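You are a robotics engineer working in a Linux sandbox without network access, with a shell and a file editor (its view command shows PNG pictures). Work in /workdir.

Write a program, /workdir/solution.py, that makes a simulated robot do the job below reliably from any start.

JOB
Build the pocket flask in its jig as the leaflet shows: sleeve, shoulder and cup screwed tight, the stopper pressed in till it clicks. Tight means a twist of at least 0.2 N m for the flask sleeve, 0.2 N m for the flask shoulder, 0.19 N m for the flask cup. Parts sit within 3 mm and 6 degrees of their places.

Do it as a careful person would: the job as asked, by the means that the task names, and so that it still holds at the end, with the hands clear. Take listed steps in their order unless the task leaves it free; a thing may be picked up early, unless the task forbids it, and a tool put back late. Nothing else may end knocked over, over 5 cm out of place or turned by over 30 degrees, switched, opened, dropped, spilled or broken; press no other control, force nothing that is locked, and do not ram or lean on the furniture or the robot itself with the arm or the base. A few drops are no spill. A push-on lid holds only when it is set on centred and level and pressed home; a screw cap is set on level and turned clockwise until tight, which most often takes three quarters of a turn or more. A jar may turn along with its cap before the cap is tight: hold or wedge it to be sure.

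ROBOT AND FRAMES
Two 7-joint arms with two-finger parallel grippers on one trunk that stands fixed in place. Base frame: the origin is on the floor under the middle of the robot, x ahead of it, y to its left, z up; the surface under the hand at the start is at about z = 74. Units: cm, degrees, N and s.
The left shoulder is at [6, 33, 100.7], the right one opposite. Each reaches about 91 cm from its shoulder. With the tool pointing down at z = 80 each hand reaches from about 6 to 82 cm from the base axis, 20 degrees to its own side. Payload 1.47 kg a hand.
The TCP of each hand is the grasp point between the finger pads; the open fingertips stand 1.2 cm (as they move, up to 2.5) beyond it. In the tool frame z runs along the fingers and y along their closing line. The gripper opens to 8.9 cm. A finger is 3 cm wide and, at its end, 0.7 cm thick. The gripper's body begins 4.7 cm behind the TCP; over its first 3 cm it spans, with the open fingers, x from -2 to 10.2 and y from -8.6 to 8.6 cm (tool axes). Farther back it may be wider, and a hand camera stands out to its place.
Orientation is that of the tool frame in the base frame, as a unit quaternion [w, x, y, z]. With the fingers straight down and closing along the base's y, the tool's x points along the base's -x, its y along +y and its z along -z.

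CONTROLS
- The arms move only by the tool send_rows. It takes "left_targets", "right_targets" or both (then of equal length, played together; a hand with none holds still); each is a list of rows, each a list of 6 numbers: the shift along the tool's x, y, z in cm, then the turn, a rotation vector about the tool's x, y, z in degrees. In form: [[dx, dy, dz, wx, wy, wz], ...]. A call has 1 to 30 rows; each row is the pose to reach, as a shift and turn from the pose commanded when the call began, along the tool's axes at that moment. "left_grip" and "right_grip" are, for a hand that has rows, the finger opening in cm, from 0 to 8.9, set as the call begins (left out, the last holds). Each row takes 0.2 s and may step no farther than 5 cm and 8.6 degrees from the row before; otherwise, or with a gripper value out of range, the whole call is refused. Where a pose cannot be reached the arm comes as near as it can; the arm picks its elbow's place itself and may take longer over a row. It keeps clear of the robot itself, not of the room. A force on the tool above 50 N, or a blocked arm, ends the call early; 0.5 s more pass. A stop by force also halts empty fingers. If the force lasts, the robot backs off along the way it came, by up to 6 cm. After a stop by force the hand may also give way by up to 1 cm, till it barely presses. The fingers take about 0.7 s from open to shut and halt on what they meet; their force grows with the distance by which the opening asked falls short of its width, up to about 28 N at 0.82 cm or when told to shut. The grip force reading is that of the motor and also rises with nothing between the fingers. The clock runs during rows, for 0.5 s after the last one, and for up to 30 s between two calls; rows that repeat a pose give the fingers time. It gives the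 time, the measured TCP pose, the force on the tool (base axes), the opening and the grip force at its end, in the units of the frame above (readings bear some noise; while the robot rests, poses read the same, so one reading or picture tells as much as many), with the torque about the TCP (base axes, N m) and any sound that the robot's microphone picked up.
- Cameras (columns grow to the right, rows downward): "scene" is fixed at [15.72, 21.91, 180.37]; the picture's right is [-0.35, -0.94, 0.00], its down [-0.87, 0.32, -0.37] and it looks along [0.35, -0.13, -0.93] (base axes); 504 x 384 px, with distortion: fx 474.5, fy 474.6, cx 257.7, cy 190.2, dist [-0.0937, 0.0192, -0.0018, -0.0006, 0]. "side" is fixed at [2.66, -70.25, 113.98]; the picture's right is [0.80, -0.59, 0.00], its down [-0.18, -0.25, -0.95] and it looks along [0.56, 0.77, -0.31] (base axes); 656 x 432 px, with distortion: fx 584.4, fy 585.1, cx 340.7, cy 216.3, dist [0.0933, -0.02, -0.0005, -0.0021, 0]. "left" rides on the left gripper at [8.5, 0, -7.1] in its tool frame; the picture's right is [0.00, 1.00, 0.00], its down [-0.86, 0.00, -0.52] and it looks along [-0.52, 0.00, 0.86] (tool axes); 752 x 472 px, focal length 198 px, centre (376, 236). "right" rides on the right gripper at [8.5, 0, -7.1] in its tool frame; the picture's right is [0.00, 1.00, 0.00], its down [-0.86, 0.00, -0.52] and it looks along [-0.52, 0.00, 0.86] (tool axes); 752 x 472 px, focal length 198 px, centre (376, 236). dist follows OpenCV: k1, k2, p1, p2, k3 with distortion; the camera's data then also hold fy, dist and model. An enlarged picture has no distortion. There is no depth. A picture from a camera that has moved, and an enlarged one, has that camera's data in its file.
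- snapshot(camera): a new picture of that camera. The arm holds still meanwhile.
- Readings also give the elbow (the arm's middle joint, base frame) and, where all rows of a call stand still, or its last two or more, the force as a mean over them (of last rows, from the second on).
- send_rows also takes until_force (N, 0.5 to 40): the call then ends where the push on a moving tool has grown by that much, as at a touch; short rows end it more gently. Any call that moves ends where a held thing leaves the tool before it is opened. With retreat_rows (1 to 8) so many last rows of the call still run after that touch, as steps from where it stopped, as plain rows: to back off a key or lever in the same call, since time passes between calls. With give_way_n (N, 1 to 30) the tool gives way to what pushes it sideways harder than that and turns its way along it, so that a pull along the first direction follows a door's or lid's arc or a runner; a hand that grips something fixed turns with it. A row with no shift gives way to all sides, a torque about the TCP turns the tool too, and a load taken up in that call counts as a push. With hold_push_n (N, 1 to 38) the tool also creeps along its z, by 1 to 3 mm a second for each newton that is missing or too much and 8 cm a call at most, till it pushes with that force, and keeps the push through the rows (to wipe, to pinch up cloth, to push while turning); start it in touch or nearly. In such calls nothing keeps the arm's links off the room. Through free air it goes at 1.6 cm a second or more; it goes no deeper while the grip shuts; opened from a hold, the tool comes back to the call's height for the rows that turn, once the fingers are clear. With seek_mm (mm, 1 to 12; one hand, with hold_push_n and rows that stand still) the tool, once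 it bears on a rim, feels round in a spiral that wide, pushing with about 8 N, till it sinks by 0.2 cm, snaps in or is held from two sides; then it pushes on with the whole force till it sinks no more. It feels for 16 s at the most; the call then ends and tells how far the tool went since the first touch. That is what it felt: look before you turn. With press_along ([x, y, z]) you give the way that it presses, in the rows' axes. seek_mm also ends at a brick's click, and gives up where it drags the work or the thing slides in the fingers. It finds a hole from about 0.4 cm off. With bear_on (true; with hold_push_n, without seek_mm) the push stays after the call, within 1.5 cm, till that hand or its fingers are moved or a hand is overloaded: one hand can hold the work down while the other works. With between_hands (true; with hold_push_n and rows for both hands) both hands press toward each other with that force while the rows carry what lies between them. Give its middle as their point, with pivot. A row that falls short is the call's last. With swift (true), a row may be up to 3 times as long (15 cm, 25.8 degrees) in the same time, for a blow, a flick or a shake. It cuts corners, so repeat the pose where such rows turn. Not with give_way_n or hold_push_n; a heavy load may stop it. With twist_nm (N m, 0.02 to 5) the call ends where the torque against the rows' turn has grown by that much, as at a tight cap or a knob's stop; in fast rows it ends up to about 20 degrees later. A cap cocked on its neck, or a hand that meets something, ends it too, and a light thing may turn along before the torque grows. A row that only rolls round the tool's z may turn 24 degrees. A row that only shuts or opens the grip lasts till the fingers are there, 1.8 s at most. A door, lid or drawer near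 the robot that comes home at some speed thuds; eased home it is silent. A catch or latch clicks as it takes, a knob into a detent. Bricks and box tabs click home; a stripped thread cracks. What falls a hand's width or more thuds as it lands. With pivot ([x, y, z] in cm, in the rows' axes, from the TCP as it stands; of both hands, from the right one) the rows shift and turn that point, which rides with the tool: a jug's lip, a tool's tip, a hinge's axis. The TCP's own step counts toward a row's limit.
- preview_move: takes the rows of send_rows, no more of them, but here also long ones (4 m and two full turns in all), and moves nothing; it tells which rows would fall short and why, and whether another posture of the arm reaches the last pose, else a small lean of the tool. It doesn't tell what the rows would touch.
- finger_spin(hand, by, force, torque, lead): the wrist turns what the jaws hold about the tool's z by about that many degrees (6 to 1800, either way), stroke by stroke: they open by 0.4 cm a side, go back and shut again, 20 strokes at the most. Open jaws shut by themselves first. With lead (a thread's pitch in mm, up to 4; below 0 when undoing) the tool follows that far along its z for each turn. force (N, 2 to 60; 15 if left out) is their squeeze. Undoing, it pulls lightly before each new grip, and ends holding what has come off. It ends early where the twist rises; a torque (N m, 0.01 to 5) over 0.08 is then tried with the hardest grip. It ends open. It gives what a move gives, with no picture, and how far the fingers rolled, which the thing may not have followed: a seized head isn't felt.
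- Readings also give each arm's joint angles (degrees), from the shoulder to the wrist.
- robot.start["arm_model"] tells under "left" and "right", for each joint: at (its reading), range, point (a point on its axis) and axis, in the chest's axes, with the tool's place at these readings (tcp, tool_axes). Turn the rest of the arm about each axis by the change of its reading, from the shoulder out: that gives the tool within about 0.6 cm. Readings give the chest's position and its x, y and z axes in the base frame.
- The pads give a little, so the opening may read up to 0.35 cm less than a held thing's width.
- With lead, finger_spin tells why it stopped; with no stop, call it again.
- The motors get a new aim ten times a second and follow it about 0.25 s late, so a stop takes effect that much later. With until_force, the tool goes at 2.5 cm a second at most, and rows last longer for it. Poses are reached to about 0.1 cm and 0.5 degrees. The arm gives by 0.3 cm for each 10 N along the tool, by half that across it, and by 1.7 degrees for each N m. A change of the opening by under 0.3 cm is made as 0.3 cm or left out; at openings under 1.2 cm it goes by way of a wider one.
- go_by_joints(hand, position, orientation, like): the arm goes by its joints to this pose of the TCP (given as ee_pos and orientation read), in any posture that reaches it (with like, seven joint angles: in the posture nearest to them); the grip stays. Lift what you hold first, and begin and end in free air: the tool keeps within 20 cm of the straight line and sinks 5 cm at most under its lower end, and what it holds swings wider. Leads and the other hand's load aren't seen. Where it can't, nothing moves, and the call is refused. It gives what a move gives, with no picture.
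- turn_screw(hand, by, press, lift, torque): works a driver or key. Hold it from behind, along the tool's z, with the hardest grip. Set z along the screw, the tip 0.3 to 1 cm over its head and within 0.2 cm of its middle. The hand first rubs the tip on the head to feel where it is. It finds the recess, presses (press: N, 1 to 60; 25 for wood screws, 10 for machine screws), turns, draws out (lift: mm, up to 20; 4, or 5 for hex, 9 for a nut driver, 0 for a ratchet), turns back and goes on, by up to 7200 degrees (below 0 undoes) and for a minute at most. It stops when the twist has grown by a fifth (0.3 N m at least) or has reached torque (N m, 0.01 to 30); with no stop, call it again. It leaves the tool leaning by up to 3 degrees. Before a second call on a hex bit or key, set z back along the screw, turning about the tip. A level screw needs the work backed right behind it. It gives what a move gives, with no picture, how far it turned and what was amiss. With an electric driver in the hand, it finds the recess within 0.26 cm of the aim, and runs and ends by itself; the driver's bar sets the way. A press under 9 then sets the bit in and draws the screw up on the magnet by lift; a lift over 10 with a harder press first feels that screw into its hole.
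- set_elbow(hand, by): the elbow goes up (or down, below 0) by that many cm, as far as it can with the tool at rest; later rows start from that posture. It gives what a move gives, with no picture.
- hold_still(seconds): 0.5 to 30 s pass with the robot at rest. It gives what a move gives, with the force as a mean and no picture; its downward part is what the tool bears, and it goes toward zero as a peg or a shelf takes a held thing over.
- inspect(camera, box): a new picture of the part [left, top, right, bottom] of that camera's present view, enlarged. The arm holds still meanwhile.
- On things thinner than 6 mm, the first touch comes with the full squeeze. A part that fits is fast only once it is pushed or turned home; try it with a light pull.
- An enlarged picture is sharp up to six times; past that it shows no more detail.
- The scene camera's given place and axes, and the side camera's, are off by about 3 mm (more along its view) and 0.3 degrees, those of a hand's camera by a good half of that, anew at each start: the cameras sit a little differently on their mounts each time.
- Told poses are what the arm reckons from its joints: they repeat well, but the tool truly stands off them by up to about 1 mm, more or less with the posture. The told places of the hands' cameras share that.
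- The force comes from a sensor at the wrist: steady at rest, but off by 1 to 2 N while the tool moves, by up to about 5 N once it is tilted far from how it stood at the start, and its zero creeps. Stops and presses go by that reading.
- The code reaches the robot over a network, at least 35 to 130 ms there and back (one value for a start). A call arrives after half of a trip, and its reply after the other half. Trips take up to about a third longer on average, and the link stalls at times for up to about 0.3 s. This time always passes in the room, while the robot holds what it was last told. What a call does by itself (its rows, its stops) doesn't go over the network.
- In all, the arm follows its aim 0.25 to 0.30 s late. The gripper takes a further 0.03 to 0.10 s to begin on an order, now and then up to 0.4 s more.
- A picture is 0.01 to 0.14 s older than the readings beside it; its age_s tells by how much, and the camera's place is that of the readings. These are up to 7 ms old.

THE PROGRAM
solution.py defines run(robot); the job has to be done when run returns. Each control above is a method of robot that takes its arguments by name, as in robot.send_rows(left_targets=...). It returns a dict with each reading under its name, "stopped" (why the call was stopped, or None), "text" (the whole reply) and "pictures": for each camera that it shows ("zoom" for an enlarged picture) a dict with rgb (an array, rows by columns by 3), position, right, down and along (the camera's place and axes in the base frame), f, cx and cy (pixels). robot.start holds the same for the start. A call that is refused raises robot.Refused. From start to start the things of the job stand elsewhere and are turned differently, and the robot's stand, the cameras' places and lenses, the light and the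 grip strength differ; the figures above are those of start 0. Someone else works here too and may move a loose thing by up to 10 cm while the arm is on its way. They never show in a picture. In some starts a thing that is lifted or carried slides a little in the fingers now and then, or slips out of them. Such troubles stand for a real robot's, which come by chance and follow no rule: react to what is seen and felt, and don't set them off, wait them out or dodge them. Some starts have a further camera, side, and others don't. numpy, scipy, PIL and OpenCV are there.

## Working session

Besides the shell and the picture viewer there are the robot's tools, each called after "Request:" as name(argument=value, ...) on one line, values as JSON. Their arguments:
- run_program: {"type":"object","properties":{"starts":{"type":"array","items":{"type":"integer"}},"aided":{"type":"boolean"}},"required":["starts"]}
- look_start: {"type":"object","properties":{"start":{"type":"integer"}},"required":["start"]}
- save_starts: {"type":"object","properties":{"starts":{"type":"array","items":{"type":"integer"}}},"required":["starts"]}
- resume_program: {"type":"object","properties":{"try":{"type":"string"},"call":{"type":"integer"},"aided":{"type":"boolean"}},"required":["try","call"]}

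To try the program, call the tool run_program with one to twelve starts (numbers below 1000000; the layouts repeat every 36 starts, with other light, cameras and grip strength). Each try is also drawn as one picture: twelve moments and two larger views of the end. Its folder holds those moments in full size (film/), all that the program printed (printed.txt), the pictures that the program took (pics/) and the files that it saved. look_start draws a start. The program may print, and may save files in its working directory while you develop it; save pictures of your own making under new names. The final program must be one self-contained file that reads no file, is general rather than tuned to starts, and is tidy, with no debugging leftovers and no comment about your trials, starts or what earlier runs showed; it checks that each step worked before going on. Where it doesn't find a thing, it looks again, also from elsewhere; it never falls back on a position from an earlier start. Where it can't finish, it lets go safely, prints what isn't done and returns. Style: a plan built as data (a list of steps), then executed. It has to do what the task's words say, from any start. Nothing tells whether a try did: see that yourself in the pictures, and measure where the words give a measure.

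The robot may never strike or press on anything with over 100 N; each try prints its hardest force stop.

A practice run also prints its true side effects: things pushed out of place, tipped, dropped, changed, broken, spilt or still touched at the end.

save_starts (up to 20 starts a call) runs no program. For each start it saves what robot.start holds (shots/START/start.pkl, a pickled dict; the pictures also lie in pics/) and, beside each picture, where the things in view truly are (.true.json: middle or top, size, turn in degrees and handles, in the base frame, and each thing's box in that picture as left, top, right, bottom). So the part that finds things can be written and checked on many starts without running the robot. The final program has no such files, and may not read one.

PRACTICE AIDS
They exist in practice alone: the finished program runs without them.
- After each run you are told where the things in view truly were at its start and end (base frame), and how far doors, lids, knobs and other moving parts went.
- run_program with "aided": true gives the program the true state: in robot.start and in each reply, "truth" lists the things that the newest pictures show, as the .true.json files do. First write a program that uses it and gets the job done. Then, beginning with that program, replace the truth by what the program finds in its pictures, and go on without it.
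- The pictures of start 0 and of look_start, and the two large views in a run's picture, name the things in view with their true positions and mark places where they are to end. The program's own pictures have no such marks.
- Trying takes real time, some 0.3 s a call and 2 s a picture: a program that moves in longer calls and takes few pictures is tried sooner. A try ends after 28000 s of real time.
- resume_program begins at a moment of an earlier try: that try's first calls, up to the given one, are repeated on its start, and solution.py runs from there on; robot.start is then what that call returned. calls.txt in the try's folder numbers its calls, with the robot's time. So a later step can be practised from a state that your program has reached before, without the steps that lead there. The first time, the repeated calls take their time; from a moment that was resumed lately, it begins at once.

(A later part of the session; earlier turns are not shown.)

```bash
cd /workdir && cat src/c_fit.py src/d_bench.py
```

```text
# ---------------------------------------------------------------- measuring in a picture

CAMERA_AT = np.array([8.5, 0.0, -7.1])
CAMERA_AXES = np.array([[0, 1, 0], [-0.8562, 0, -0.5166], [-0.5166, 0, 0.8562]])
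FOCAL, MIDDLE = 198.3, np.array([376.0, 236.0])


def tip_reach(opening):
    """How far the fingertips stand beyond the TCP."""
    return float(np.interp(opening, [2, 3, 4, 5, 6, 7, 8, 8.9], [2.54, 2.52, 2.44, 2.32, 2.15, 1.93, 1.63, 1.26]))


def hand_boxes(opening):
    """The gripper as boxes (low corner, high corner) in the tool frame, without the camera."""
    y, tip = opening / 2, tip_reach(opening)
    finger = [((-1.5, y, tip - 4.2), (1.5, y + 0.7, tip)),
              ((-0.7, y, tip - 4.2), (0.7, y + 1.45, tip - 1.0)),
              ((-1.5, y, -4.7), (1.5, y + 2.2, tip - 3.9)),
              ((-0.8, y, tip - 6.5), (0.8, y + 3.6, tip - 5.0)),
              ((-0.8, y, -9.0), (0.8, 5.7 + opening / 2.9, tip - 6.2))]
    other = [((a[0], -b[1], a[2]), (b[0], -a[1], b[2])) for a, b in finger]
    body = [((-2.1, -5.1, -7.7), (2.1, 5.1, -4.7)), ((-2.9, -5.1, -11.0), (2.9, 5.1, -7.7)),
            ((-5.8, -1.8, -11.7), (0, 1.8, -7.9))]
    return np.array(finger + other + body, float)


def sample(image, uv, outside=0):
    uv = np.asarray(uv, np.float32)
    return cv2.remap(image, uv[..., 0], uv[..., 1], cv2.INTER_LINEAR, borderValue=outside)


class Picture:
    """A picture from a hand's camera, with the pose of that hand."""

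    def __init__(self, shot, tcp, opening, mount=CAMERA_AT):
        axes = np.array([shot["right"], shot["down"], shot["along"]], float)
        self.axes = Rotation.from_matrix(axes).as_matrix()
        self.tool = Pose(np.array(tcp, float), self.axes.T @ CAMERA_AXES)
        self.eye = self.tool(mount)
        self.rgb, self.f, self.middle = shot["rgb"], shot["f"], np.array([shot["cx"], shot["cy"]])
        self.opening = opening
        self._slopes = {}

    def project(self, points):
        local = (points - self.eye) @ self.axes.T
        return self.middle + self.f * local[..., :2] / np.maximum(local[..., 2:], 0.1)

    def shows(self, points):
        """Which points lie within the frame and not behind the hand."""
        uv = self.project(points)
        inside = ((uv > 4) & (uv < np.array(self.rgb.shape[1::-1]) - 5)).all(-1)
        ray = self.tool.inverse(points) - CAMERA_AT
        ray = np.where(np.abs(ray) < 1e-6, 1e-6, ray)
        for low, high in hand_boxes(self.opening):
            a, b = (low - 0.1 - CAMERA_AT) / ray, (high + 0.1 - CAMERA_AT) / ray
            inside &= np.minimum(a, b).max(-1) > np.minimum(np.maximum(a, b).min(-1), 1)
        return inside

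    def slopes(self, blur):
        """Colour gradients along columns and rows, on a scale that favours neither dark nor light."""
        if blur not in self._slopes:
            level = np.log(cv2.GaussianBlur(self.rgb.astype(np.float32), (0, 0), blur) + 25)
            self._slopes[blur] = [cv2.Sobel(level, cv2.CV_32F, dx, 1 - dx, scale=blur / 8) for dx in (1, 0)]
        return self._slopes[blur]

    def edge_strength(self, uv, normals, blur):
        """The gradient across edges with these normals, less what runs along them."""
        gx, gy = (sample(g, uv) for g in self.slopes(blur))
        nx, ny = normals[..., :1], normals[..., 1:]
        across, along = np.linalg.norm(gx * nx + gy * ny, axis=-1), np.linalg.norm(gx * ny - gy * nx, axis=-1)
        return np.maximum(across - 1.5 * along, 0)

    def outline(self, shape, pose, others=(), gap=0.15):
        """The shape's edge points that show (in its frame), with their normals in the picture."""
        points, ways = shape.edges(pose.inverse(self.eye), gap)
        shown = self.shows(pose(points))
        for other, place in others:
            shown &= ~other.hides(place.inverse(pose(points)), place.inverse(self.eye))
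        points, ways = points[shown], ways[shown]
        along = unit(self.project(pose(points + 0.01 * ways)) - self.project(pose(points)))
        return points, along[:, ::-1] * [1, -1]


@dataclass
class Fit:
    pose: Pose
    match: float            # share of the expected edges that were found in their place
    expected: int = 0       # how many points of edges that were


def search(picture, shape, pose, shifts, turns=((0, 0, 0),), step=0.1, others=()):
    """The best of these shifts and turns (about the shape's middle) of a pose, and its score."""
    middle = shape.middle(pose)
    blur = max(1.0, round(step * picture.f / np.linalg.norm(middle - picture.eye)) / 2)
    best, best_score = pose, 0.0
    for vector in turns:
        turned = pose.turned(vector, middle)
        points, normals = picture.outline(shape, turned, others, gap=0.3)
        if len(points) < 12:
            continue
        strength = picture.edge_strength(picture.project(turned(points) + shifts[:, None]), normals, blur)
        scores = (strength / (strength + 0.04)).mean(1)
        if scores.max() > best_score:
            best, best_score = turned.shifted(shifts[scores.argmax()]), float(scores.max())
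    return best, best_score


def best_of(picture, shape, poses, *more, **options):
    """The same search from several poses."""
    return max((search(picture, shape, pose, *more, **options) for pose in poses), key=lambda found: found[1])


def refine(pictures, shape, pose, slides, pivots=(), others=(), reach=0.14):
    """Draws a pose onto the edges. Slides and pivots are the ways it may move, each as long as its doubt."""
    slides, pivots = np.reshape(slides, (-1, 3)), np.reshape(pivots, (-1, 3))
    if not shape.lines:
        pivots = pivots - np.outer(pivots @ unit(pose.axis), unit(pose.axis))    # a turn about its axis does not show
    middle = shape.middle(pose)

    def moved(x):
        return pose.turned(x[len(slides):] @ pivots, middle).shifted(x[:len(slides)] @ slides)

    def misses(x):
        at = moved(x)
        return np.concatenate([((picture.project(at(points)) - uv) * normals).sum(1) * scale
                               for picture, points, uv, normals, scale in found])

    x = np.zeros(len(slides) + len(pivots))
    for width in (reach, 0.09, 0.06, 0.05):
        found, expected = [], 0
        for picture in pictures:
            points, normals = picture.outline(shape, moved(x), others)
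            if len(points) < 12:
                continue
            scale = np.linalg.norm(middle - picture.eye) / picture.f
            offsets = span(max(width / scale, 2.0) + 0.5, 0.5)
            uv = picture.project(moved(x)(points))
            strength = picture.edge_strength(uv[:, None] + offsets[:, None] * normals[:, None], normals[:, None], 1.0)
            before, here, after = strength[:, :-2], strength[:, 1:-1], strength[:, 2:]
            peaks = (here >= before) & (here > after) & (here > 0.008)
            rank = peaks * here / (here + 0.02) / (1 + (offsets[1:-1] * scale / width * 1.5) ** 2)
            rows = np.flatnonzero(peaks.any(1))
            k = rank[rows].argmax(1)
            a, b, c = before[rows, k], here[rows, k], after[rows, k]
            offset = offsets[k + 1] + 0.25 * (a - c) / (a - 2 * b + c)
            found.append((picture, points[rows], uv[rows] + offset[:, None] * normals[rows], normals[rows], scale))
            expected += len(points)
        if sum(len(entry[1]) for entry in found) < 12:
            return Fit(pose, 0.0)
        noise = width / 4
        x = least_squares(lambda x: np.r_[misses(x) / noise, x], x, loss="cauchy").x
    return Fit(moved(x), float((np.abs(misses(x)) < 0.03).sum() / expected), expected)


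def find_askew(picture, shape, pose, others=()):
    """Fits a shape that is near a pose, but may lean or stand higher or lower."""
    leans = np.concatenate([lean * compass(count) for lean, count in ((0, 1), (8, 8), (16, 8), (24, 12), (34, 16), (44, 16))])
    guess, _ = search(picture, shape, pose, grid((X, 1.5, 0.15), (Y, 1.5, 0.15), (Z, 0.8, 0.2)), leans, 0.17, others)
    return refine([picture], shape, guess, [X, Y, Z], [5 * X, 5 * Y, 3 * Z], others)


def find_facing(picture, shape, pose, others=()):
    """Turns the pose of the foot or the ring about its axis until its hexagon or its loop fits."""
    key, reach, give = (FOOT_HEXAGON, 30, 0.1) if shape is FOOT else (RING_LOOP, 180, 0.02)
    guess, _ = search(picture, key, pose, grid((Z, 0.15, 0.05)), span(reach, 1)[:, None] * pose.axis, 0.05, others)
    return Pose(pose.p, refine([picture], key, guess, give * np.eye(3), [3 * pose.axis], others, reach=0.08).pose.R)


def find_lying(picture, shape, pose, either_way, others=()):
    """Fits a long shape that lies near a pose, perhaps with one end propped up."""
    side = unit(np.cross(pose.axis, Z))
    level = resting(shape, shape.spot(pose), heading(pose.axis), 90)
    starts = [way.turned(pitch * side, shape.middle(level)).shifted(np.radians(abs(pitch)) * shape.height / 2 * Z)
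              for way in [level, shape.flipped(level)][:1 + either_way] for pitch in (0, 5, -5)]
    guess, _ = best_of(picture, shape, starts, grid((level.axis, 3, 0.2), (side, 1.4, 0.14)), grid((Z, 12, 3)), 0.2, others)
    guess, _ = search(picture, shape, guess, grid((level.axis, 0.3, 0.1), (side, 0.2, 0.05)), grid((Z, 2, 1)), 0.1, others)
    return refine([picture], shape, guess, [X, Y, 0.03 * Z], [3 * Z, 0.3 * side], others)


def find_fallen(picture, shape, spot, others=()):
    """Fits a short shape that rests near a spot in any way: upright, leaning, on its side or on its head."""
    def roughly(model, tilt, step):
        headings = np.linspace(0, 360, 1 + round(23 * np.sin(np.radians(tilt))), endpoint=False)
        starts = [resting(shape, spot, toward, tilt) for toward in headings]
        return best_of(picture, model, starts, grid((X, 2.2, 0.2), (Y, 2.2, 0.2)), step=step, others=others)[0]

    def closely(pose):
        nearer = unit(picture.eye - spot)
        guess, _ = search(picture, shape.all_round, pose, grid((X, 0.3, 0.1), (Y, 0.3, 0.1), (nearer, 0.5, 0.5)) + 0.3 * nearer,
                          grid((pose.R[:, 0], 5, 5), (pose.R[:, 1], 5, 5)), others=others)
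        return refine([picture], shape.all_round, guess, [X, Y, Z], [5 * X, 5 * Y, 5 * Z], others)

    def merit(fit):
        return fit.expected * (fit.match - 0.4)

    if shape is SPRING:     # its bright coils fit any outline, so only their run is judged
        fits = [Fit(*search(picture, COILS, roughly(COILS, tilt, 0.02), grid((X, 0.3, 0.05), (Y, 0.3, 0.05)),
                            grid((Z, 9, 3)), 0.02, others)) for tilt in (0, 90)]
        return max((Fit(fit.pose, fit.match * (1.35 if lies(fit.pose) else 1.14)) for fit in fits), key=lambda fit: fit.match)
    fit = max((closely(roughly(shape.all_round, tilt, 0.2)) for tilt in (0, 14, 28, 45, 70, 90, 108, 135, 152, 166, 180)), key=merit)
    fit = max(fit, closely(shape.flipped(fit.pose)), key=merit)
    tilt = angle_between(fit.pose.axis, Z)
    for even in (0, shape.lying, 180):
        pose = resting(shape, shape.spot(fit.pose), heading(fit.pose.axis), even)
        if abs(tilt - even) < 4 and shape.middle(fit.pose)[2] < shape.middle(pose)[2] + 0.45:   # it rests on the bench
            guess, _ = search(picture, shape.all_round, pose, grid((X, 0.5, 0.05), (Y, 0.5, 0.05)), others=others)
            fit = replace(fit, pose=refine([picture], shape.all_round, guess, [X, Y], [3 * Z], others).pose)
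    return Fit(fit.pose, fit.match * (fit.expected > 100))


def grid(*ways):
    """All sums of steps along the given (direction, reach, step)."""
    return np.array([sum(steps) for steps in product(*[np.outer(span(r, s), way) for way, r, s in ways])])


# ---------------------------------------------------------------- room for the hand

LEAFLET_SLOPE, LEAFLET_HEIGHT = np.radians(58), 27.0
PLATE = 0.8                 # the thickness of the plates under the jig and the stands
CELL = 0.2                  # the bench is mapped in cells of this size, as far as the arms reach
CELLS = np.stack(np.meshgrid(np.arange(22, 98, CELL), np.arange(-62, 74, CELL), BENCH, indexing="ij"), -1)[:, :, 0]


def box_points(low, high, gap):
    """Points along the twelve edges of a box."""
    points = []
    for corner in product(*zip(low, high)):
        for k in np.flatnonzero(corner == low):
            count = int((high[k] - low[k]) / gap) + 2
            points.append(corner + np.outer(np.linspace(0, high[k] - low[k], count), np.eye(3)[k]))
    return np.concatenate(points)


@cache
def hand_balls(opening):
    """The hand, its camera and the wrist as rows of x, y, z and radius in the tool frame."""
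    boxes = list(hand_boxes(opening)) + [np.array([(6.9, -1.3, -9.5), (10.2, 1.3, -6.4)])]
    edges = np.concatenate([box_points(low, high, 0.8 if high[2] > 0 else 3.0) for low, high in boxes])
    edges = np.unique(edges.round(2), axis=0)
    round_ones = [(6.5, 0, -9.8, 0.9), (4.5, 0, -11.3, 0.9), (0, 0, -15, 5), (0, 0, -20, 5.5), (0, 0, -24.7, 7.5)]
    return np.r_[np.c_[edges, np.zeros(len(edges))], round_ones]


def load_balls(shape, grasp):
    """A held part, in the same form."""
    heights = np.linspace(0, shape.height, int(shape.height / 3) + 2)
    points = grasp([shape.radius * outward + z * Z for outward in compass(12) for z in heights])
    return np.c_[points, np.zeros(len(points))]


@dataclass
class Bench:
    """What is known to stand where."""
    things: dict = field(default_factory=dict)      # shape: pose
    wall: float = np.inf    # y of the wall on the left
    rack: float = -np.inf   # y at which the tall things on the right begin
    leaflet: float = np.inf     # x of the leaflet's foot
    flat: np.ndarray = None     # over CELLS: how far it is to the plates and to the bench's edge
    shunned: tuple = ()     # stances from which taking a part went wrong

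    @property
    def middle(self):
        return self.things[JIG].p[1] if JIG in self.things else 0.0

    @property
    def stack(self):
        """The jig and what stands on it."""
        return [shape for shape in self.things if self.on_jig(shape)]

    @property
    def top(self):
        return max(shape.top(self.things[shape]) for shape in self.stack)

    def on_jig(self, shape):
        return {shape, JIG} <= self.things.keys() and np.linalg.norm((self.things[shape].p - self.things[JIG].p)[:2]) < 2.5

    def having(self, things):
        """The bench as it would be with these things at these poses."""
        return replace(self, things={**self.things, **things})

    def without(self, part):
        return replace(self, things={shape: pose for shape, pose in self.things.items() if shape is not part})

    def stands(self, part):
        return part in self.things and self.things[part].axis[2] > 0.7

    def near(self, point, without):
        """The parts that could hide what is at this point."""
        return [(shape, pose) for shape, pose in self.things.items() if shape in PARTS and shape is not without
                and shape.distance(pose.inverse(point)) < 8]

    def within(self, arm, stance):
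        """Whether the hand stays on its own side of the bench, so that the other arm is out of its way."""
        return (arm.sign * (stance.pose([[0, 0, 0], [0, 0, -17]])[:, 1] - self.middle)).min() > -9

    def from_plates(self, points):
        return sample(self.flat, (points[..., 1::-1] - CELLS[0, 0, 1::-1]) / CELL) if self.flat is not None else np.inf

    def room(self, poses, balls, skip=(), doubt=0.0):
        """For each tool pose, the least distance of the balls from all things but those to skip.

        With doubt, the loose things count as if they might have been moved that far."""
        points = np.array([pose(balls[:, :3]) for pose in poses])
        x, y, z = points[..., 0], points[..., 1], points[..., 2] - BENCH
        behind, radii = balls[:, 2] < -3, balls[:, 3]     # only the fingers may touch the bench
        gaps = [self.wall - 1 - y, np.maximum(y - self.rack, z - 21),
                np.maximum((self.leaflet - x) * np.sin(LEAFLET_SLOPE) + z * np.cos(LEAFLET_SLOPE), z - LEAFLET_HEIGHT),
                np.where(behind, 2 * (z - np.minimum(radii, 4.5) - 0.3) + radii, np.inf),
                np.maximum(self.from_plates(points), np.where(behind, 2 * (z - 2 * PLATE), 6 * (z - PLATE)))]
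        for shape, pose in self.things.items():
            if shape not in skip:
                gap = shape.distance(pose.inverse(points))
                if doubt and shape in PARTS and not self.on_jig(shape):
                    gap = np.maximum(gap - doubt, points[..., 2] - shape.top(pose))
                gaps.append(gap)
        return (np.min(gaps, axis=0) - radii).min(1)
```

```bash
cd /workdir && cat src/e_survey.py src/f_arm.py
```

```text
# ---------------------------------------------------------------- finding the things on the bench

LAYER = 0.4                 # the room over the bench is mapped in layers this far apart
ON_BOSS = 1.95              # how high the carrying ring lies on its boss
BORDER = 40                 # cells added round a layer, so that it can be shifted
MAT_BLUE_TO_RED = 1.45
GUESSES = 5                 # so many places are looked at for a part before the bench is surveyed anew


def shows_mat(rgb):
    """Which pixels show the green mat."""
    red, green, blue = cv2.split(cv2.GaussianBlur(rgb.astype(np.float32), (0, 0), 1))
    return green - np.maximum(red, blue) > 0.1 * (green + 15)


def balanced(rgb):
    """The picture without the cast of the light, which the mat tells."""
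    mat = rgb[shows_mat(rgb)] + 1.0
    cast = np.median(mat[:, 2] / mat[:, 0]) / MAT_BLUE_TO_RED if len(mat) else 1.0
    return (rgb * cast ** np.array([0.5, 0, -0.5])).astype(np.float32)


def likeness(rgb, colour):
    """How well each pixel agrees with a colour, from 0 to 1; its tint counts more than its brightness."""
    tint = np.log(np.array(colour, np.float32) + 12)
    off = np.log(rgb + 12) - tint
    brighter = off.mean(-1)
    return np.exp(-off.var(-1) / (0.07 + 0.2 * tint.std()) ** 2 - (brighter / 0.9) ** 2)


def edge_field(picture):
    """Edges as vectors along the bench, with their angle doubled so that both sides of an edge agree."""
    field = sum(slope * complex(*axis[:2]) for slope, axis in zip(picture.slopes(0.8), picture.axes))
    field = (field ** 2).sum(-1)
    field /= np.abs(field) + 0.05 ** 2
    return np.dstack([field.real, field.imag]).astype(np.float32)


class Overview:
    """Pictures from above, laid over each other at each height: only what truly lies at that height agrees."""

    def __init__(self, pictures):
        self.pictures, self.colours = pictures, [balanced(picture.rgb) for picture in pictures]
        rows, columns = np.indices(pictures[0].rgb.shape[:2])
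        rays = unit(np.dstack([columns - MIDDLE[0], rows - MIDDLE[1], np.full(rows.shape, FOCAL)]))
        free = pictures[0].shows(pictures[0].eye + 40 * rays @ pictures[0].axes)
        self.weight = (ndimage.binary_erosion(free, iterations=4) * rays[..., 2] ** 3).astype(np.float32)
        self._seen, self._layers = {}, {}

    def flattened(self, images, height):
        """One image for each picture, each as it lies on the cells at this height over the bench."""
        corners = np.float32([(0, 0), (99, 0), (99, 99), (0, 99)])
        for picture, image in zip(self.pictures, images):
            uv = picture.project(CELLS[0, 0] + np.c_[corners[:, ::-1] * CELL, [height] * 4])
            yield cv2.warpPerspective(image, cv2.getPerspectiveTransform(np.float32(uv), corners), CELLS.shape[1::-1])

    def layer(self, colour, k):
        """How well the k-th layer agrees with a colour, or with None its edges."""
        if colour not in self._seen:
            self._seen[colour] = [np.atleast_3d(likeness(rgb, colour) if colour else edge_field(picture))
                                  * self.weight[..., None] for picture, rgb in zip(self.pictures, self.colours)]
        if (colour, k) not in self._layers:
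            weight = sum(self.flattened([self.weight] * len(self.pictures), k * LAYER)) + 0.1
            layer = np.atleast_3d(sum(self.flattened(self._seen[colour], k * LAYER))) / weight[..., None]
            self._layers[colour, k] = np.pad(layer, [(BORDER, BORDER)] * 2 + [(0, 0)]).transpose(2, 0, 1).copy()
        return self._layers[colour, k]

    def agreement(self, colour, points, factors):
        """For each cell, the mean over the points if they are placed there."""
        rows, columns = CELLS.shape[:2]
        total = np.zeros((rows, columns), np.float32)
        for (i, j, k), factor in zip(np.round(points / [CELL, CELL, LAYER]).astype(int) + [BORDER, BORDER, 0], factors):
            for plane, share in zip(self.layer(colour, k), factor):
                total += np.float32(share) * plane[i:i + rows, j:j + columns]
        return total / max(len(points), 1)

    def score(self, shape, pose):
        """For each cell, how well the pictures show the shape there; the pose is counted from the cell."""
        eye = pose.inverse(500 * Z)
        lowest = shape.top(pose) - 1 if shape.long and not lies(pose) else -1   # steep walls mirror the mat
        points, ways = shape.edges(eye, gap=0.4)
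        points, ways, skin = pose(points), ways @ pose.R.T, pose(shape.skin(eye))
        level, skin = (np.abs(ways[:, 2]) < 0.7) & (points[:, 2] > lowest), skin[skin[:, 2] > lowest]
        doubled = 2 * np.arctan2(ways[level, 1], ways[level, 0])
        edges = self.agreement(None, points[level], -np.c_[np.cos(doubled), np.sin(doubled)])
        return np.maximum(edges, 0) * self.agreement(shape.colour, skin, np.ones((len(skin), 1)))

    @cached_property
    def covered(self):
        """The cells at which no picture shows the bare green mat."""
        mats = [shows_mat(rgb) * np.sign(self.weight) for rgb in self.colours]
        return ~patches(np.max(list(self.flattened(mats, 0)), axis=0) > 0.5, 1)


def patches(mask, size):
    """What is left of a mask over the cells where a square of this size fits in."""
    return cv2.morphologyEx(mask.astype(np.uint8), cv2.MORPH_OPEN, np.ones([int(size / CELL) | 1] * 2, np.uint8)) > 0


def distance_to(mask):
    return (CELL * ndimage.distance_transform_edt(~mask)).astype(np.float32)


def footprint(shape, pose):
    """For each cell, its distance from the shape as seen from above."""
    return shape.distance(pose.inverse(CELLS + (shape.middle(pose)[2] - BENCH) * Z))


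def resting_poses(shape, any_way):
    """The ways in which a shape may rest, counted from the point under its middle; the odd ones only with any_way."""
    ways = [(yaw, 0) for yaw in range(0, {RING: 360, JIG: 60}.get(shape, 1), 10)]
    if any_way and shape.under:
        ways += [(0, 180)]
    if shape.long or (any_way and shape is not RING):
        ways += [(yaw, shape.lying) for yaw in range(0, 180 if shape is SLEEVE else 360, 5 if shape.long else 15)]
    return [resting(shape, np.zeros(3), *way) for way in ways]


class Candidates:
    """For each cell, the pose in which a shape is best seen there, and its score."""

    def __init__(self, overview, shape, plates, any_way):
        self.shape, self.poses = shape, []
        self.scores, self.choice = np.zeros(plates.shape, np.float32), np.zeros(plates.shape, int)
        for pose in resting_poses(shape, any_way):
            if shape in FIXTURES:
                places = [(0, plates)]
            elif pose.axis[2] > 0.7:
                places = [(0, ~plates), (ON_BOSS if shape is RING else PLATE, 0.7 * plates)]
            else:
                places = [(0, ~plates * (1 if shape.long else 0.7))]
            for height, chance in places:
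                self.poses.append(pose.shifted(height * Z))
                scores = overview.score(shape if pose.axis[2] > 0.7 else shape.all_round, self.poses[-1]) * chance
                self.choice[scores > self.scores] = len(self.poses) - 1
                self.scores = np.maximum(self.scores, scores)

    def best(self):
        cell = np.unravel_index(self.scores.argmax(), self.scores.shape)
        return self.poses[self.choice[cell]].shifted(CELLS[cell])

    def rule_out(self, shape, pose):
        """No two things stand in one place, but for the ring on its boss."""
        if {shape, self.shape} != {RING, BOSS}:
            self.scores[footprint(shape, pose) < self.shape.radius / 2] = 0


def read_bench(pictures, known, wanted):
    """Finds the things that are not known and the bounds of the bench.

    The wanted part may lie in any way; there is one bench for each of its likeliest places."""
    overview, things = Overview(pictures), dict(known)
    x, y, covered = CELLS[..., 0], CELLS[..., 1], overview.covered
    solid = patches(covered, 6.4)
    plates = ndimage.binary_fill_holes(~solid) & solid
    beyond = solid & ~plates    # what is not mat and reaches out of the map
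    if JIG not in things:
        jig = Candidates(overview, JIG, plates, False)
        if jig.scores.max() < 0.15:
            raise Trouble("the jig does not show")
        things[JIG] = jig.best()
    ahead, left = (CELLS - things[JIG].p).transpose(2, 0, 1)[:2]
    bench = Bench(wall=y[patches(~covered, 4)].max(initial=things[JIG].p[1]),
                  rack=y[beyond & (left < -35) & (np.abs(ahead) < 18)].max(initial=-np.inf),
                  leaflet=x[beyond & (ahead > 12) & (np.abs(left) < 25)].min(initial=np.inf))
    searches = {shape: Candidates(overview, shape, plates, shape is wanted) for shape in FIXTURES + PARTS if shape not in things}
    sought, benches = searches[wanted], []
    for candidates in searches.values():
        candidates.scores *= (distance_to(beyond) > 1.5) & (x < bench.leaflet + 10)
        for shape, pose in things.items():
            candidates.rule_out(shape, pose)
    while searches:
        surest = searches.pop(max(searches, key=lambda shape: searches[shape].scores.max()))
        if surest.scores.max() > 0.08 or surest is sought:
            things[surest.shape] = surest.best()
            for candidates in {sought, *searches.values()}:
                candidates.rule_out(surest.shape, things[surest.shape])
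    for _ in range(GUESSES):
        bare = np.min([footprint(shape, pose) for shape, pose in things.items() if shape in PARTS], axis=0) < 0.8
        benches.append(replace(bench, things=dict(things), flat=distance_to(solid | patches(covered & ~bare, 1.4))))
        sought.scores[footprint(wanted, things[wanted]) < 2] = 0
        things[wanted] = sought.best()
    return benches


# ---------------------------------------------------------------- the arms

UPPER_ARM, FOREARM, WRIST_OFFSET, TOOL_LENGTH = 29.77, 35.12, 7.6, 24.7
STRETCH = 64.3              # the wrist's farthest distance from the shoulder
ELBOW_UP = [0, -15, 0, 120, 0, 75, -90]     # a posture of the joints that is far from all their stops


class Chain:
    """An arm's joints, to foresee where its elbow goes."""

    def __init__(self, model, chest):
        self.at, self.range = np.array(model["at"]), np.array(model["range"])
        self.points, self.axes = np.array(model["point"]) + chest, unit(np.array(model["axis"]))
        self.tool = Pose(np.array(model["tcp"]) + chest, Rotation.from_matrix(np.transpose(model["tool_axes"])).as_matrix())

    def forward(self, joints):
        """The tool's pose, the joints' places and the Jacobian, in which a radian counts as 20 cm."""
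        link, points, axes = Pose(np.zeros(3)), [], []
        for point, axis, angle in zip(self.points, self.axes, joints - self.at):
            points.append(link(point))
            axes.append(link.R @ axis)
            link = link @ Pose(np.zeros(3)).turned(axis * angle, point)
        tool, points, axes = link @ self.tool, np.array(points), np.array(axes)
        return tool, points, np.c_[np.cross(axes, tool.p - points), 20 * axes].T

    def track(self, joints, pose):
        """The joints after they have followed the tool to a pose nearby with the least motion."""
        for _ in range(20):
            tool, _, jacobian = self.forward(joints)
            miss = np.r_[pose.p - tool.p, 20 * cv2.Rodrigues(pose.R @ tool.R.T)[0].ravel()]
            if np.linalg.norm(miss) < 0.02:
                break
            step = np.degrees(jacobian.T @ np.linalg.solve(jacobian @ jacobian.T + np.eye(6), miss))
            joints = joints + step / max(1, np.abs(step).max() / 6)
        return joints

    def swings(self, joints):
        """Other postures for the same tool pose, with the elbow swung to either side."""
        tool, _, jacobian = self.forward(joints)
        for sign in (1, -1):
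            swung, way = joints, sign * np.linalg.svd(jacobian)[2][-1]
            for _ in range(7):
                swung = self.track(swung + 14 * way, tool)
                free = np.linalg.svd(self.forward(swung)[2])[2][-1]
                way = free * np.sign(free @ way)
                yield swung


class Arm:
    def __init__(self, robot, side):
        self.robot, self.side = robot, side
        self.sign = 1 if side == "left" else -1
        self.chain = Chain(robot.start["arm_model"][side], robot.start["chest position"])
        self.shoulder = self.chain.points[0]
        self.outermost = abs(self.shoulder[1]) + 2 if side == "left" else np.inf    # for elbow and wrist
        self.mount, self.axis = CAMERA_AT, None     # the camera in the tool frame; the jig as this arm finds it
        self.reading, self.heard = robot.start, ""
        self.aim = self.pose        # the pose last commanded, from which rows are counted

    def read(self, name):
        return self.reading[f"{self.side}_{name}"]

    @property
    def pose(self):
        w, x, y, z = self.read("orientation")
        return Pose(np.array(self.read("ee_pos")), Rotation.from_quat([x, y, z, w]).as_matrix())

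    @property
    def opening(self):
        return self.read("gripper_width")

    @property
    def force(self):
        return np.array(self.reading.get(self.side + "_mean force", self.read("force")))

    @property
    def stance(self):
        """The commanded pose, with its yaw counted as the last joint stands."""
        yaw = heading(self.aim.R[:, 1]) - 90
        tilt = np.degrees(np.arctan2(self.aim.R[2, 0], -self.aim.R[2, 2]))
        middle = heading(self.aim.p - self.shoulder) + 180 + self.sign * self.read("joint angles")[6]
        return Stance(self.aim.p, middle + wrap(yaw - middle), tilt)

    def unwound(self, stance):
        """The same stance with the yaw that the last joint reaches without passing its stop."""
        middle = heading(stance.p - self.shoulder) + 180
        return Stance(stance.p, middle + wrap(stance.yaw - middle), stance.tilt)

    def posture(self, pose):
        """With the elbow up: the wrist as seen from the shoulder, and the way of the forearm."""
        knuckle = forearm = pose.p - TOOL_LENGTH * pose.axis - self.shoulder
        for _ in range(3):
            wrist = knuckle - WRIST_OFFSET * unit(forearm - (forearm @ pose.axis) * pose.axis)
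            length, way = np.linalg.norm(wrist), unit(wrist)
            cosine = (FOREARM ** 2 + length ** 2 - UPPER_ARM ** 2) / (2 * FOREARM * length)
            bend = np.arccos(np.clip(cosine, -1, 1)) + np.radians(12.4)
            forearm = way * np.cos(bend) - unit(Z - way[2] * way) * np.sin(bend)
        return wrist, forearm

    def strain(self, stance):
        """How near the arm comes to a limit of its joints: 0 at ease, 1 or more where it cannot stand so."""
        wrist, forearm = self.posture(stance.pose)
        local = stance.pose.R.T @ forearm
        level_twist = wrap(stance.yaw - heading(stance.p - self.shoulder) - 180)
        twist = level_twist + wrap(heading(local) - level_twist)
        length = np.linalg.norm(wrist)
        return max(0, 1 + (length - STRETCH) / 2.5, 1 + (23 - length) / 5,
                   1 + (max(abs(twist), abs(level_twist)) - 160) / 30, 1 + (abs(twist - level_twist) - 75) / 30,
                   1 + (20 - angle_between(local, Z)) / 15,
                   1 + (self.sign * (wrist + self.shoulder)[1] - self.outermost - 1.5) / 4)

    def drawn_in(self, stance, limit):
        """The stance, brought toward the shoulder if the wrist would be farther away than the limit."""
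        wrist, _ = self.posture(stance.pose)
        excess = np.hypot(*wrist[:2]) - np.sqrt(max(limit ** 2 - wrist[2] ** 2, 0))
        return stance.shifted(-max(excess, 0) * unit(wrist * [1, 1, 0]))

    def ask(self, control, **arguments):
        try:
            reply = getattr(self.robot, control)(**arguments)
        except self.robot.Refused as refusal:
            raise Trouble(str(refusal)) from None
        self.heard += str(reply.get("heard") or "")
        return reply

    def call(self, control, **arguments):
        """Runs a control that leaves the tool at rest."""
        self.reading = self.ask(control, hand=self.side, **arguments)
        self.aim = self.pose

    def take_posture(self, joints, pose=None):
        """Sets the arm to the posture nearest to these joint angles, with the tool at this pose or where it is."""
        pose = pose or self.pose
        x, y, z, w = Rotation.from_matrix(pose.R).as_quat().tolist()
        with suppress(Trouble):
            self.call("go_by_joints", position=pose.p.tolist(), orientation=[w, x, y, z], like=joints)

    def send(self, poses, grip=None, **options):
        """Plays poses as rows; returns why the call was stopped, if it was."""
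        steps = [self.aim.inverse @ pose for pose in poses]
        options[self.side + "_targets"] = [
            np.r_[step.p, Rotation.from_matrix(step.R).as_rotvec(degrees=True)].tolist() for step in steps]
        if grip is not None:
            options[self.side + "_grip"] = float(np.clip(grip, 0, 8.9))
        self.reading = self.ask("send_rows", **options)
        stopped = self.reading["stopped"]
        self.aim, now = poses[-1], self.pose
        astray = stopped or "hold_push_n" in options or np.linalg.norm(now.p - self.aim.p) > 0.3
        trust = 1.0 if astray else 0.25 if np.linalg.norm(self.force) < 3 else 0.0
        twist = Rotation.from_matrix(now.R @ self.aim.R.T).as_rotvec(degrees=True)
        self.aim = Pose(self.aim.p + trust * (now.p - self.aim.p), turn(trust * twist) @ self.aim.R)
        return stopped

    def line(self, *stops, step=3.6, start=None):
        """Stances in even steps through the stops, from the start or from where the tool stands."""
        stances = [start or self.stance]
        for stop in stops:
            last = np.r_[stances[-1].p, stances[-1].yaw, stances[-1].tilt]
            way = np.r_[stop.p, stop.yaw, stop.tilt] - last
            count = int(np.ceil(max(np.linalg.norm(way[:3]) / step, np.linalg.norm(way[3:]) / 7.5)))
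            stances += [Stance(s[:3], *s[3:]) for s in last + np.outer(np.arange(1, count + 1), way) / max(count, 1)]
        return stances[1:] or stances

    def unease(self, joints, poses):
        """Along a way from this posture: 1 or more with the elbow far out, a joint near its stop or two joints in line."""
        worst = []
        for pose in poses:
            joints = self.chain.track(joints, pose)
            elbow, wrist = self.chain.forward(joints)[1][3:5] - self.shoulder
            aside = abs(unit(np.cross(wrist, Z)) @ elbow)
            margin = np.minimum(joints - self.chain.range[:, 0], self.chain.range[:, 1] - joints).min()
            outward = self.sign * (elbow + self.shoulder)[1] - self.outermost
            worst.append(max(aside / 12, 1 + outward / 3, 1 + (8 - margin) / 30, 1 + (12 - abs(joints[5])) / 20,
                             1 + (35 - np.hypot(joints[1], abs(joints[2]) - 90)) / 30))
        return np.array(worst)

    def ease_elbow(self, poses):
        """Swings the elbow if the way ahead calls for it; tells how many of the poses are then safe to play."""
        joints = np.array(self.read("joint angles"))
        unease = self.unease(joints, poses)
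        if unease.max() > 1:
            ways = [(self.unease(swung, [self.aim] + poses), swung) for swung in self.chain.swings(joints)]
            eased, swung = min(ways, key=lambda way: np.maximum(way[0], 0.7).mean() + 3 * max(way[0][:6].max(), 1))
            if np.maximum(eased, 1).mean() < np.maximum(unease, 1).mean() - 0.002 or eased.max() < 1:
                self.take_posture(swung.tolist())
                unease = self.unease(np.array(self.read("joint angles")), poses)
        return max(3, int(np.argmax(np.r_[unease > max(1, unease[0]), True])))

    def follow(self, stances, grip=None, ease=False, **options):
        """Goes through the stances and comes to rest."""
        poses = [stance.pose for stance in stances]
        while poses:
            count = self.ease_elbow(poses[:28]) if ease else 28
            now, poses = poses[:count], poses[count:]
            stopped = self.send(now + now[-1:] * 2, grip, **options)
            if stopped:
                raise Trouble(stopped)

    def move(self, *stops, step=3.6):
        """Goes straight through stances nearby, turning the short way round."""
        yaw = self.stance.yaw
        self.follow(self.line(*(replace(stop, yaw=yaw + wrap(stop.yaw - yaw)) for stop in stops), step=step))

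    def feel(self, goal, force=3.0, step=0.25):
        """Goes slowly to the goal, allowing for how the tool stands off its aim; tells whether it touched."""
        way = goal - self.pose.p
        count = int(np.clip(np.ceil(np.linalg.norm(way) / step), 1, 28))
        poses = [self.aim.shifted(way * (k + 1) / count) for k in range(count)]
        return bool(self.send(poses + poses[-1:] * 2, until_force=force))

    def bear(self, force, rows, **options):
        """Presses straight down and then rests where that has brought the tool."""
        if not self.send([self.aim] * rows, hold_push_n=force, press_along=(self.aim.R.T @ -Z).tolist(), **options):
            self.take_posture(self.read("joint angles"))

    def grip(self, opening):
        self.send([self.aim] * 4, opening)

    def look(self, point=None, radius=None):
        """A picture from the hand's camera: all it sees, or enlarged round a ball at this point."""
        if point is None:
            shot = self.ask("snapshot", camera=self.side)["pictures"][self.side]
        else:
            local = CAMERA_AXES @ (self.pose.inverse(point) - CAMERA_AT)
            stretch = np.linalg.norm(local) / local[2]
            half = np.clip(FOCAL * radius * stretch / local[2], 40, 235) * MIDDLE / MIDDLE[1]
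            middle = np.clip(MIDDLE + FOCAL * local[:2] / local[2], half, 2 * MIDDLE - half)
            box = [int(v) for v in np.r_[middle - half, middle + half]]
            shot = self.ask("inspect", camera=self.side, box=box)["pictures"]["zoom"]
        return Picture(shot, self.pose.p, self.opening, self.mount)
```

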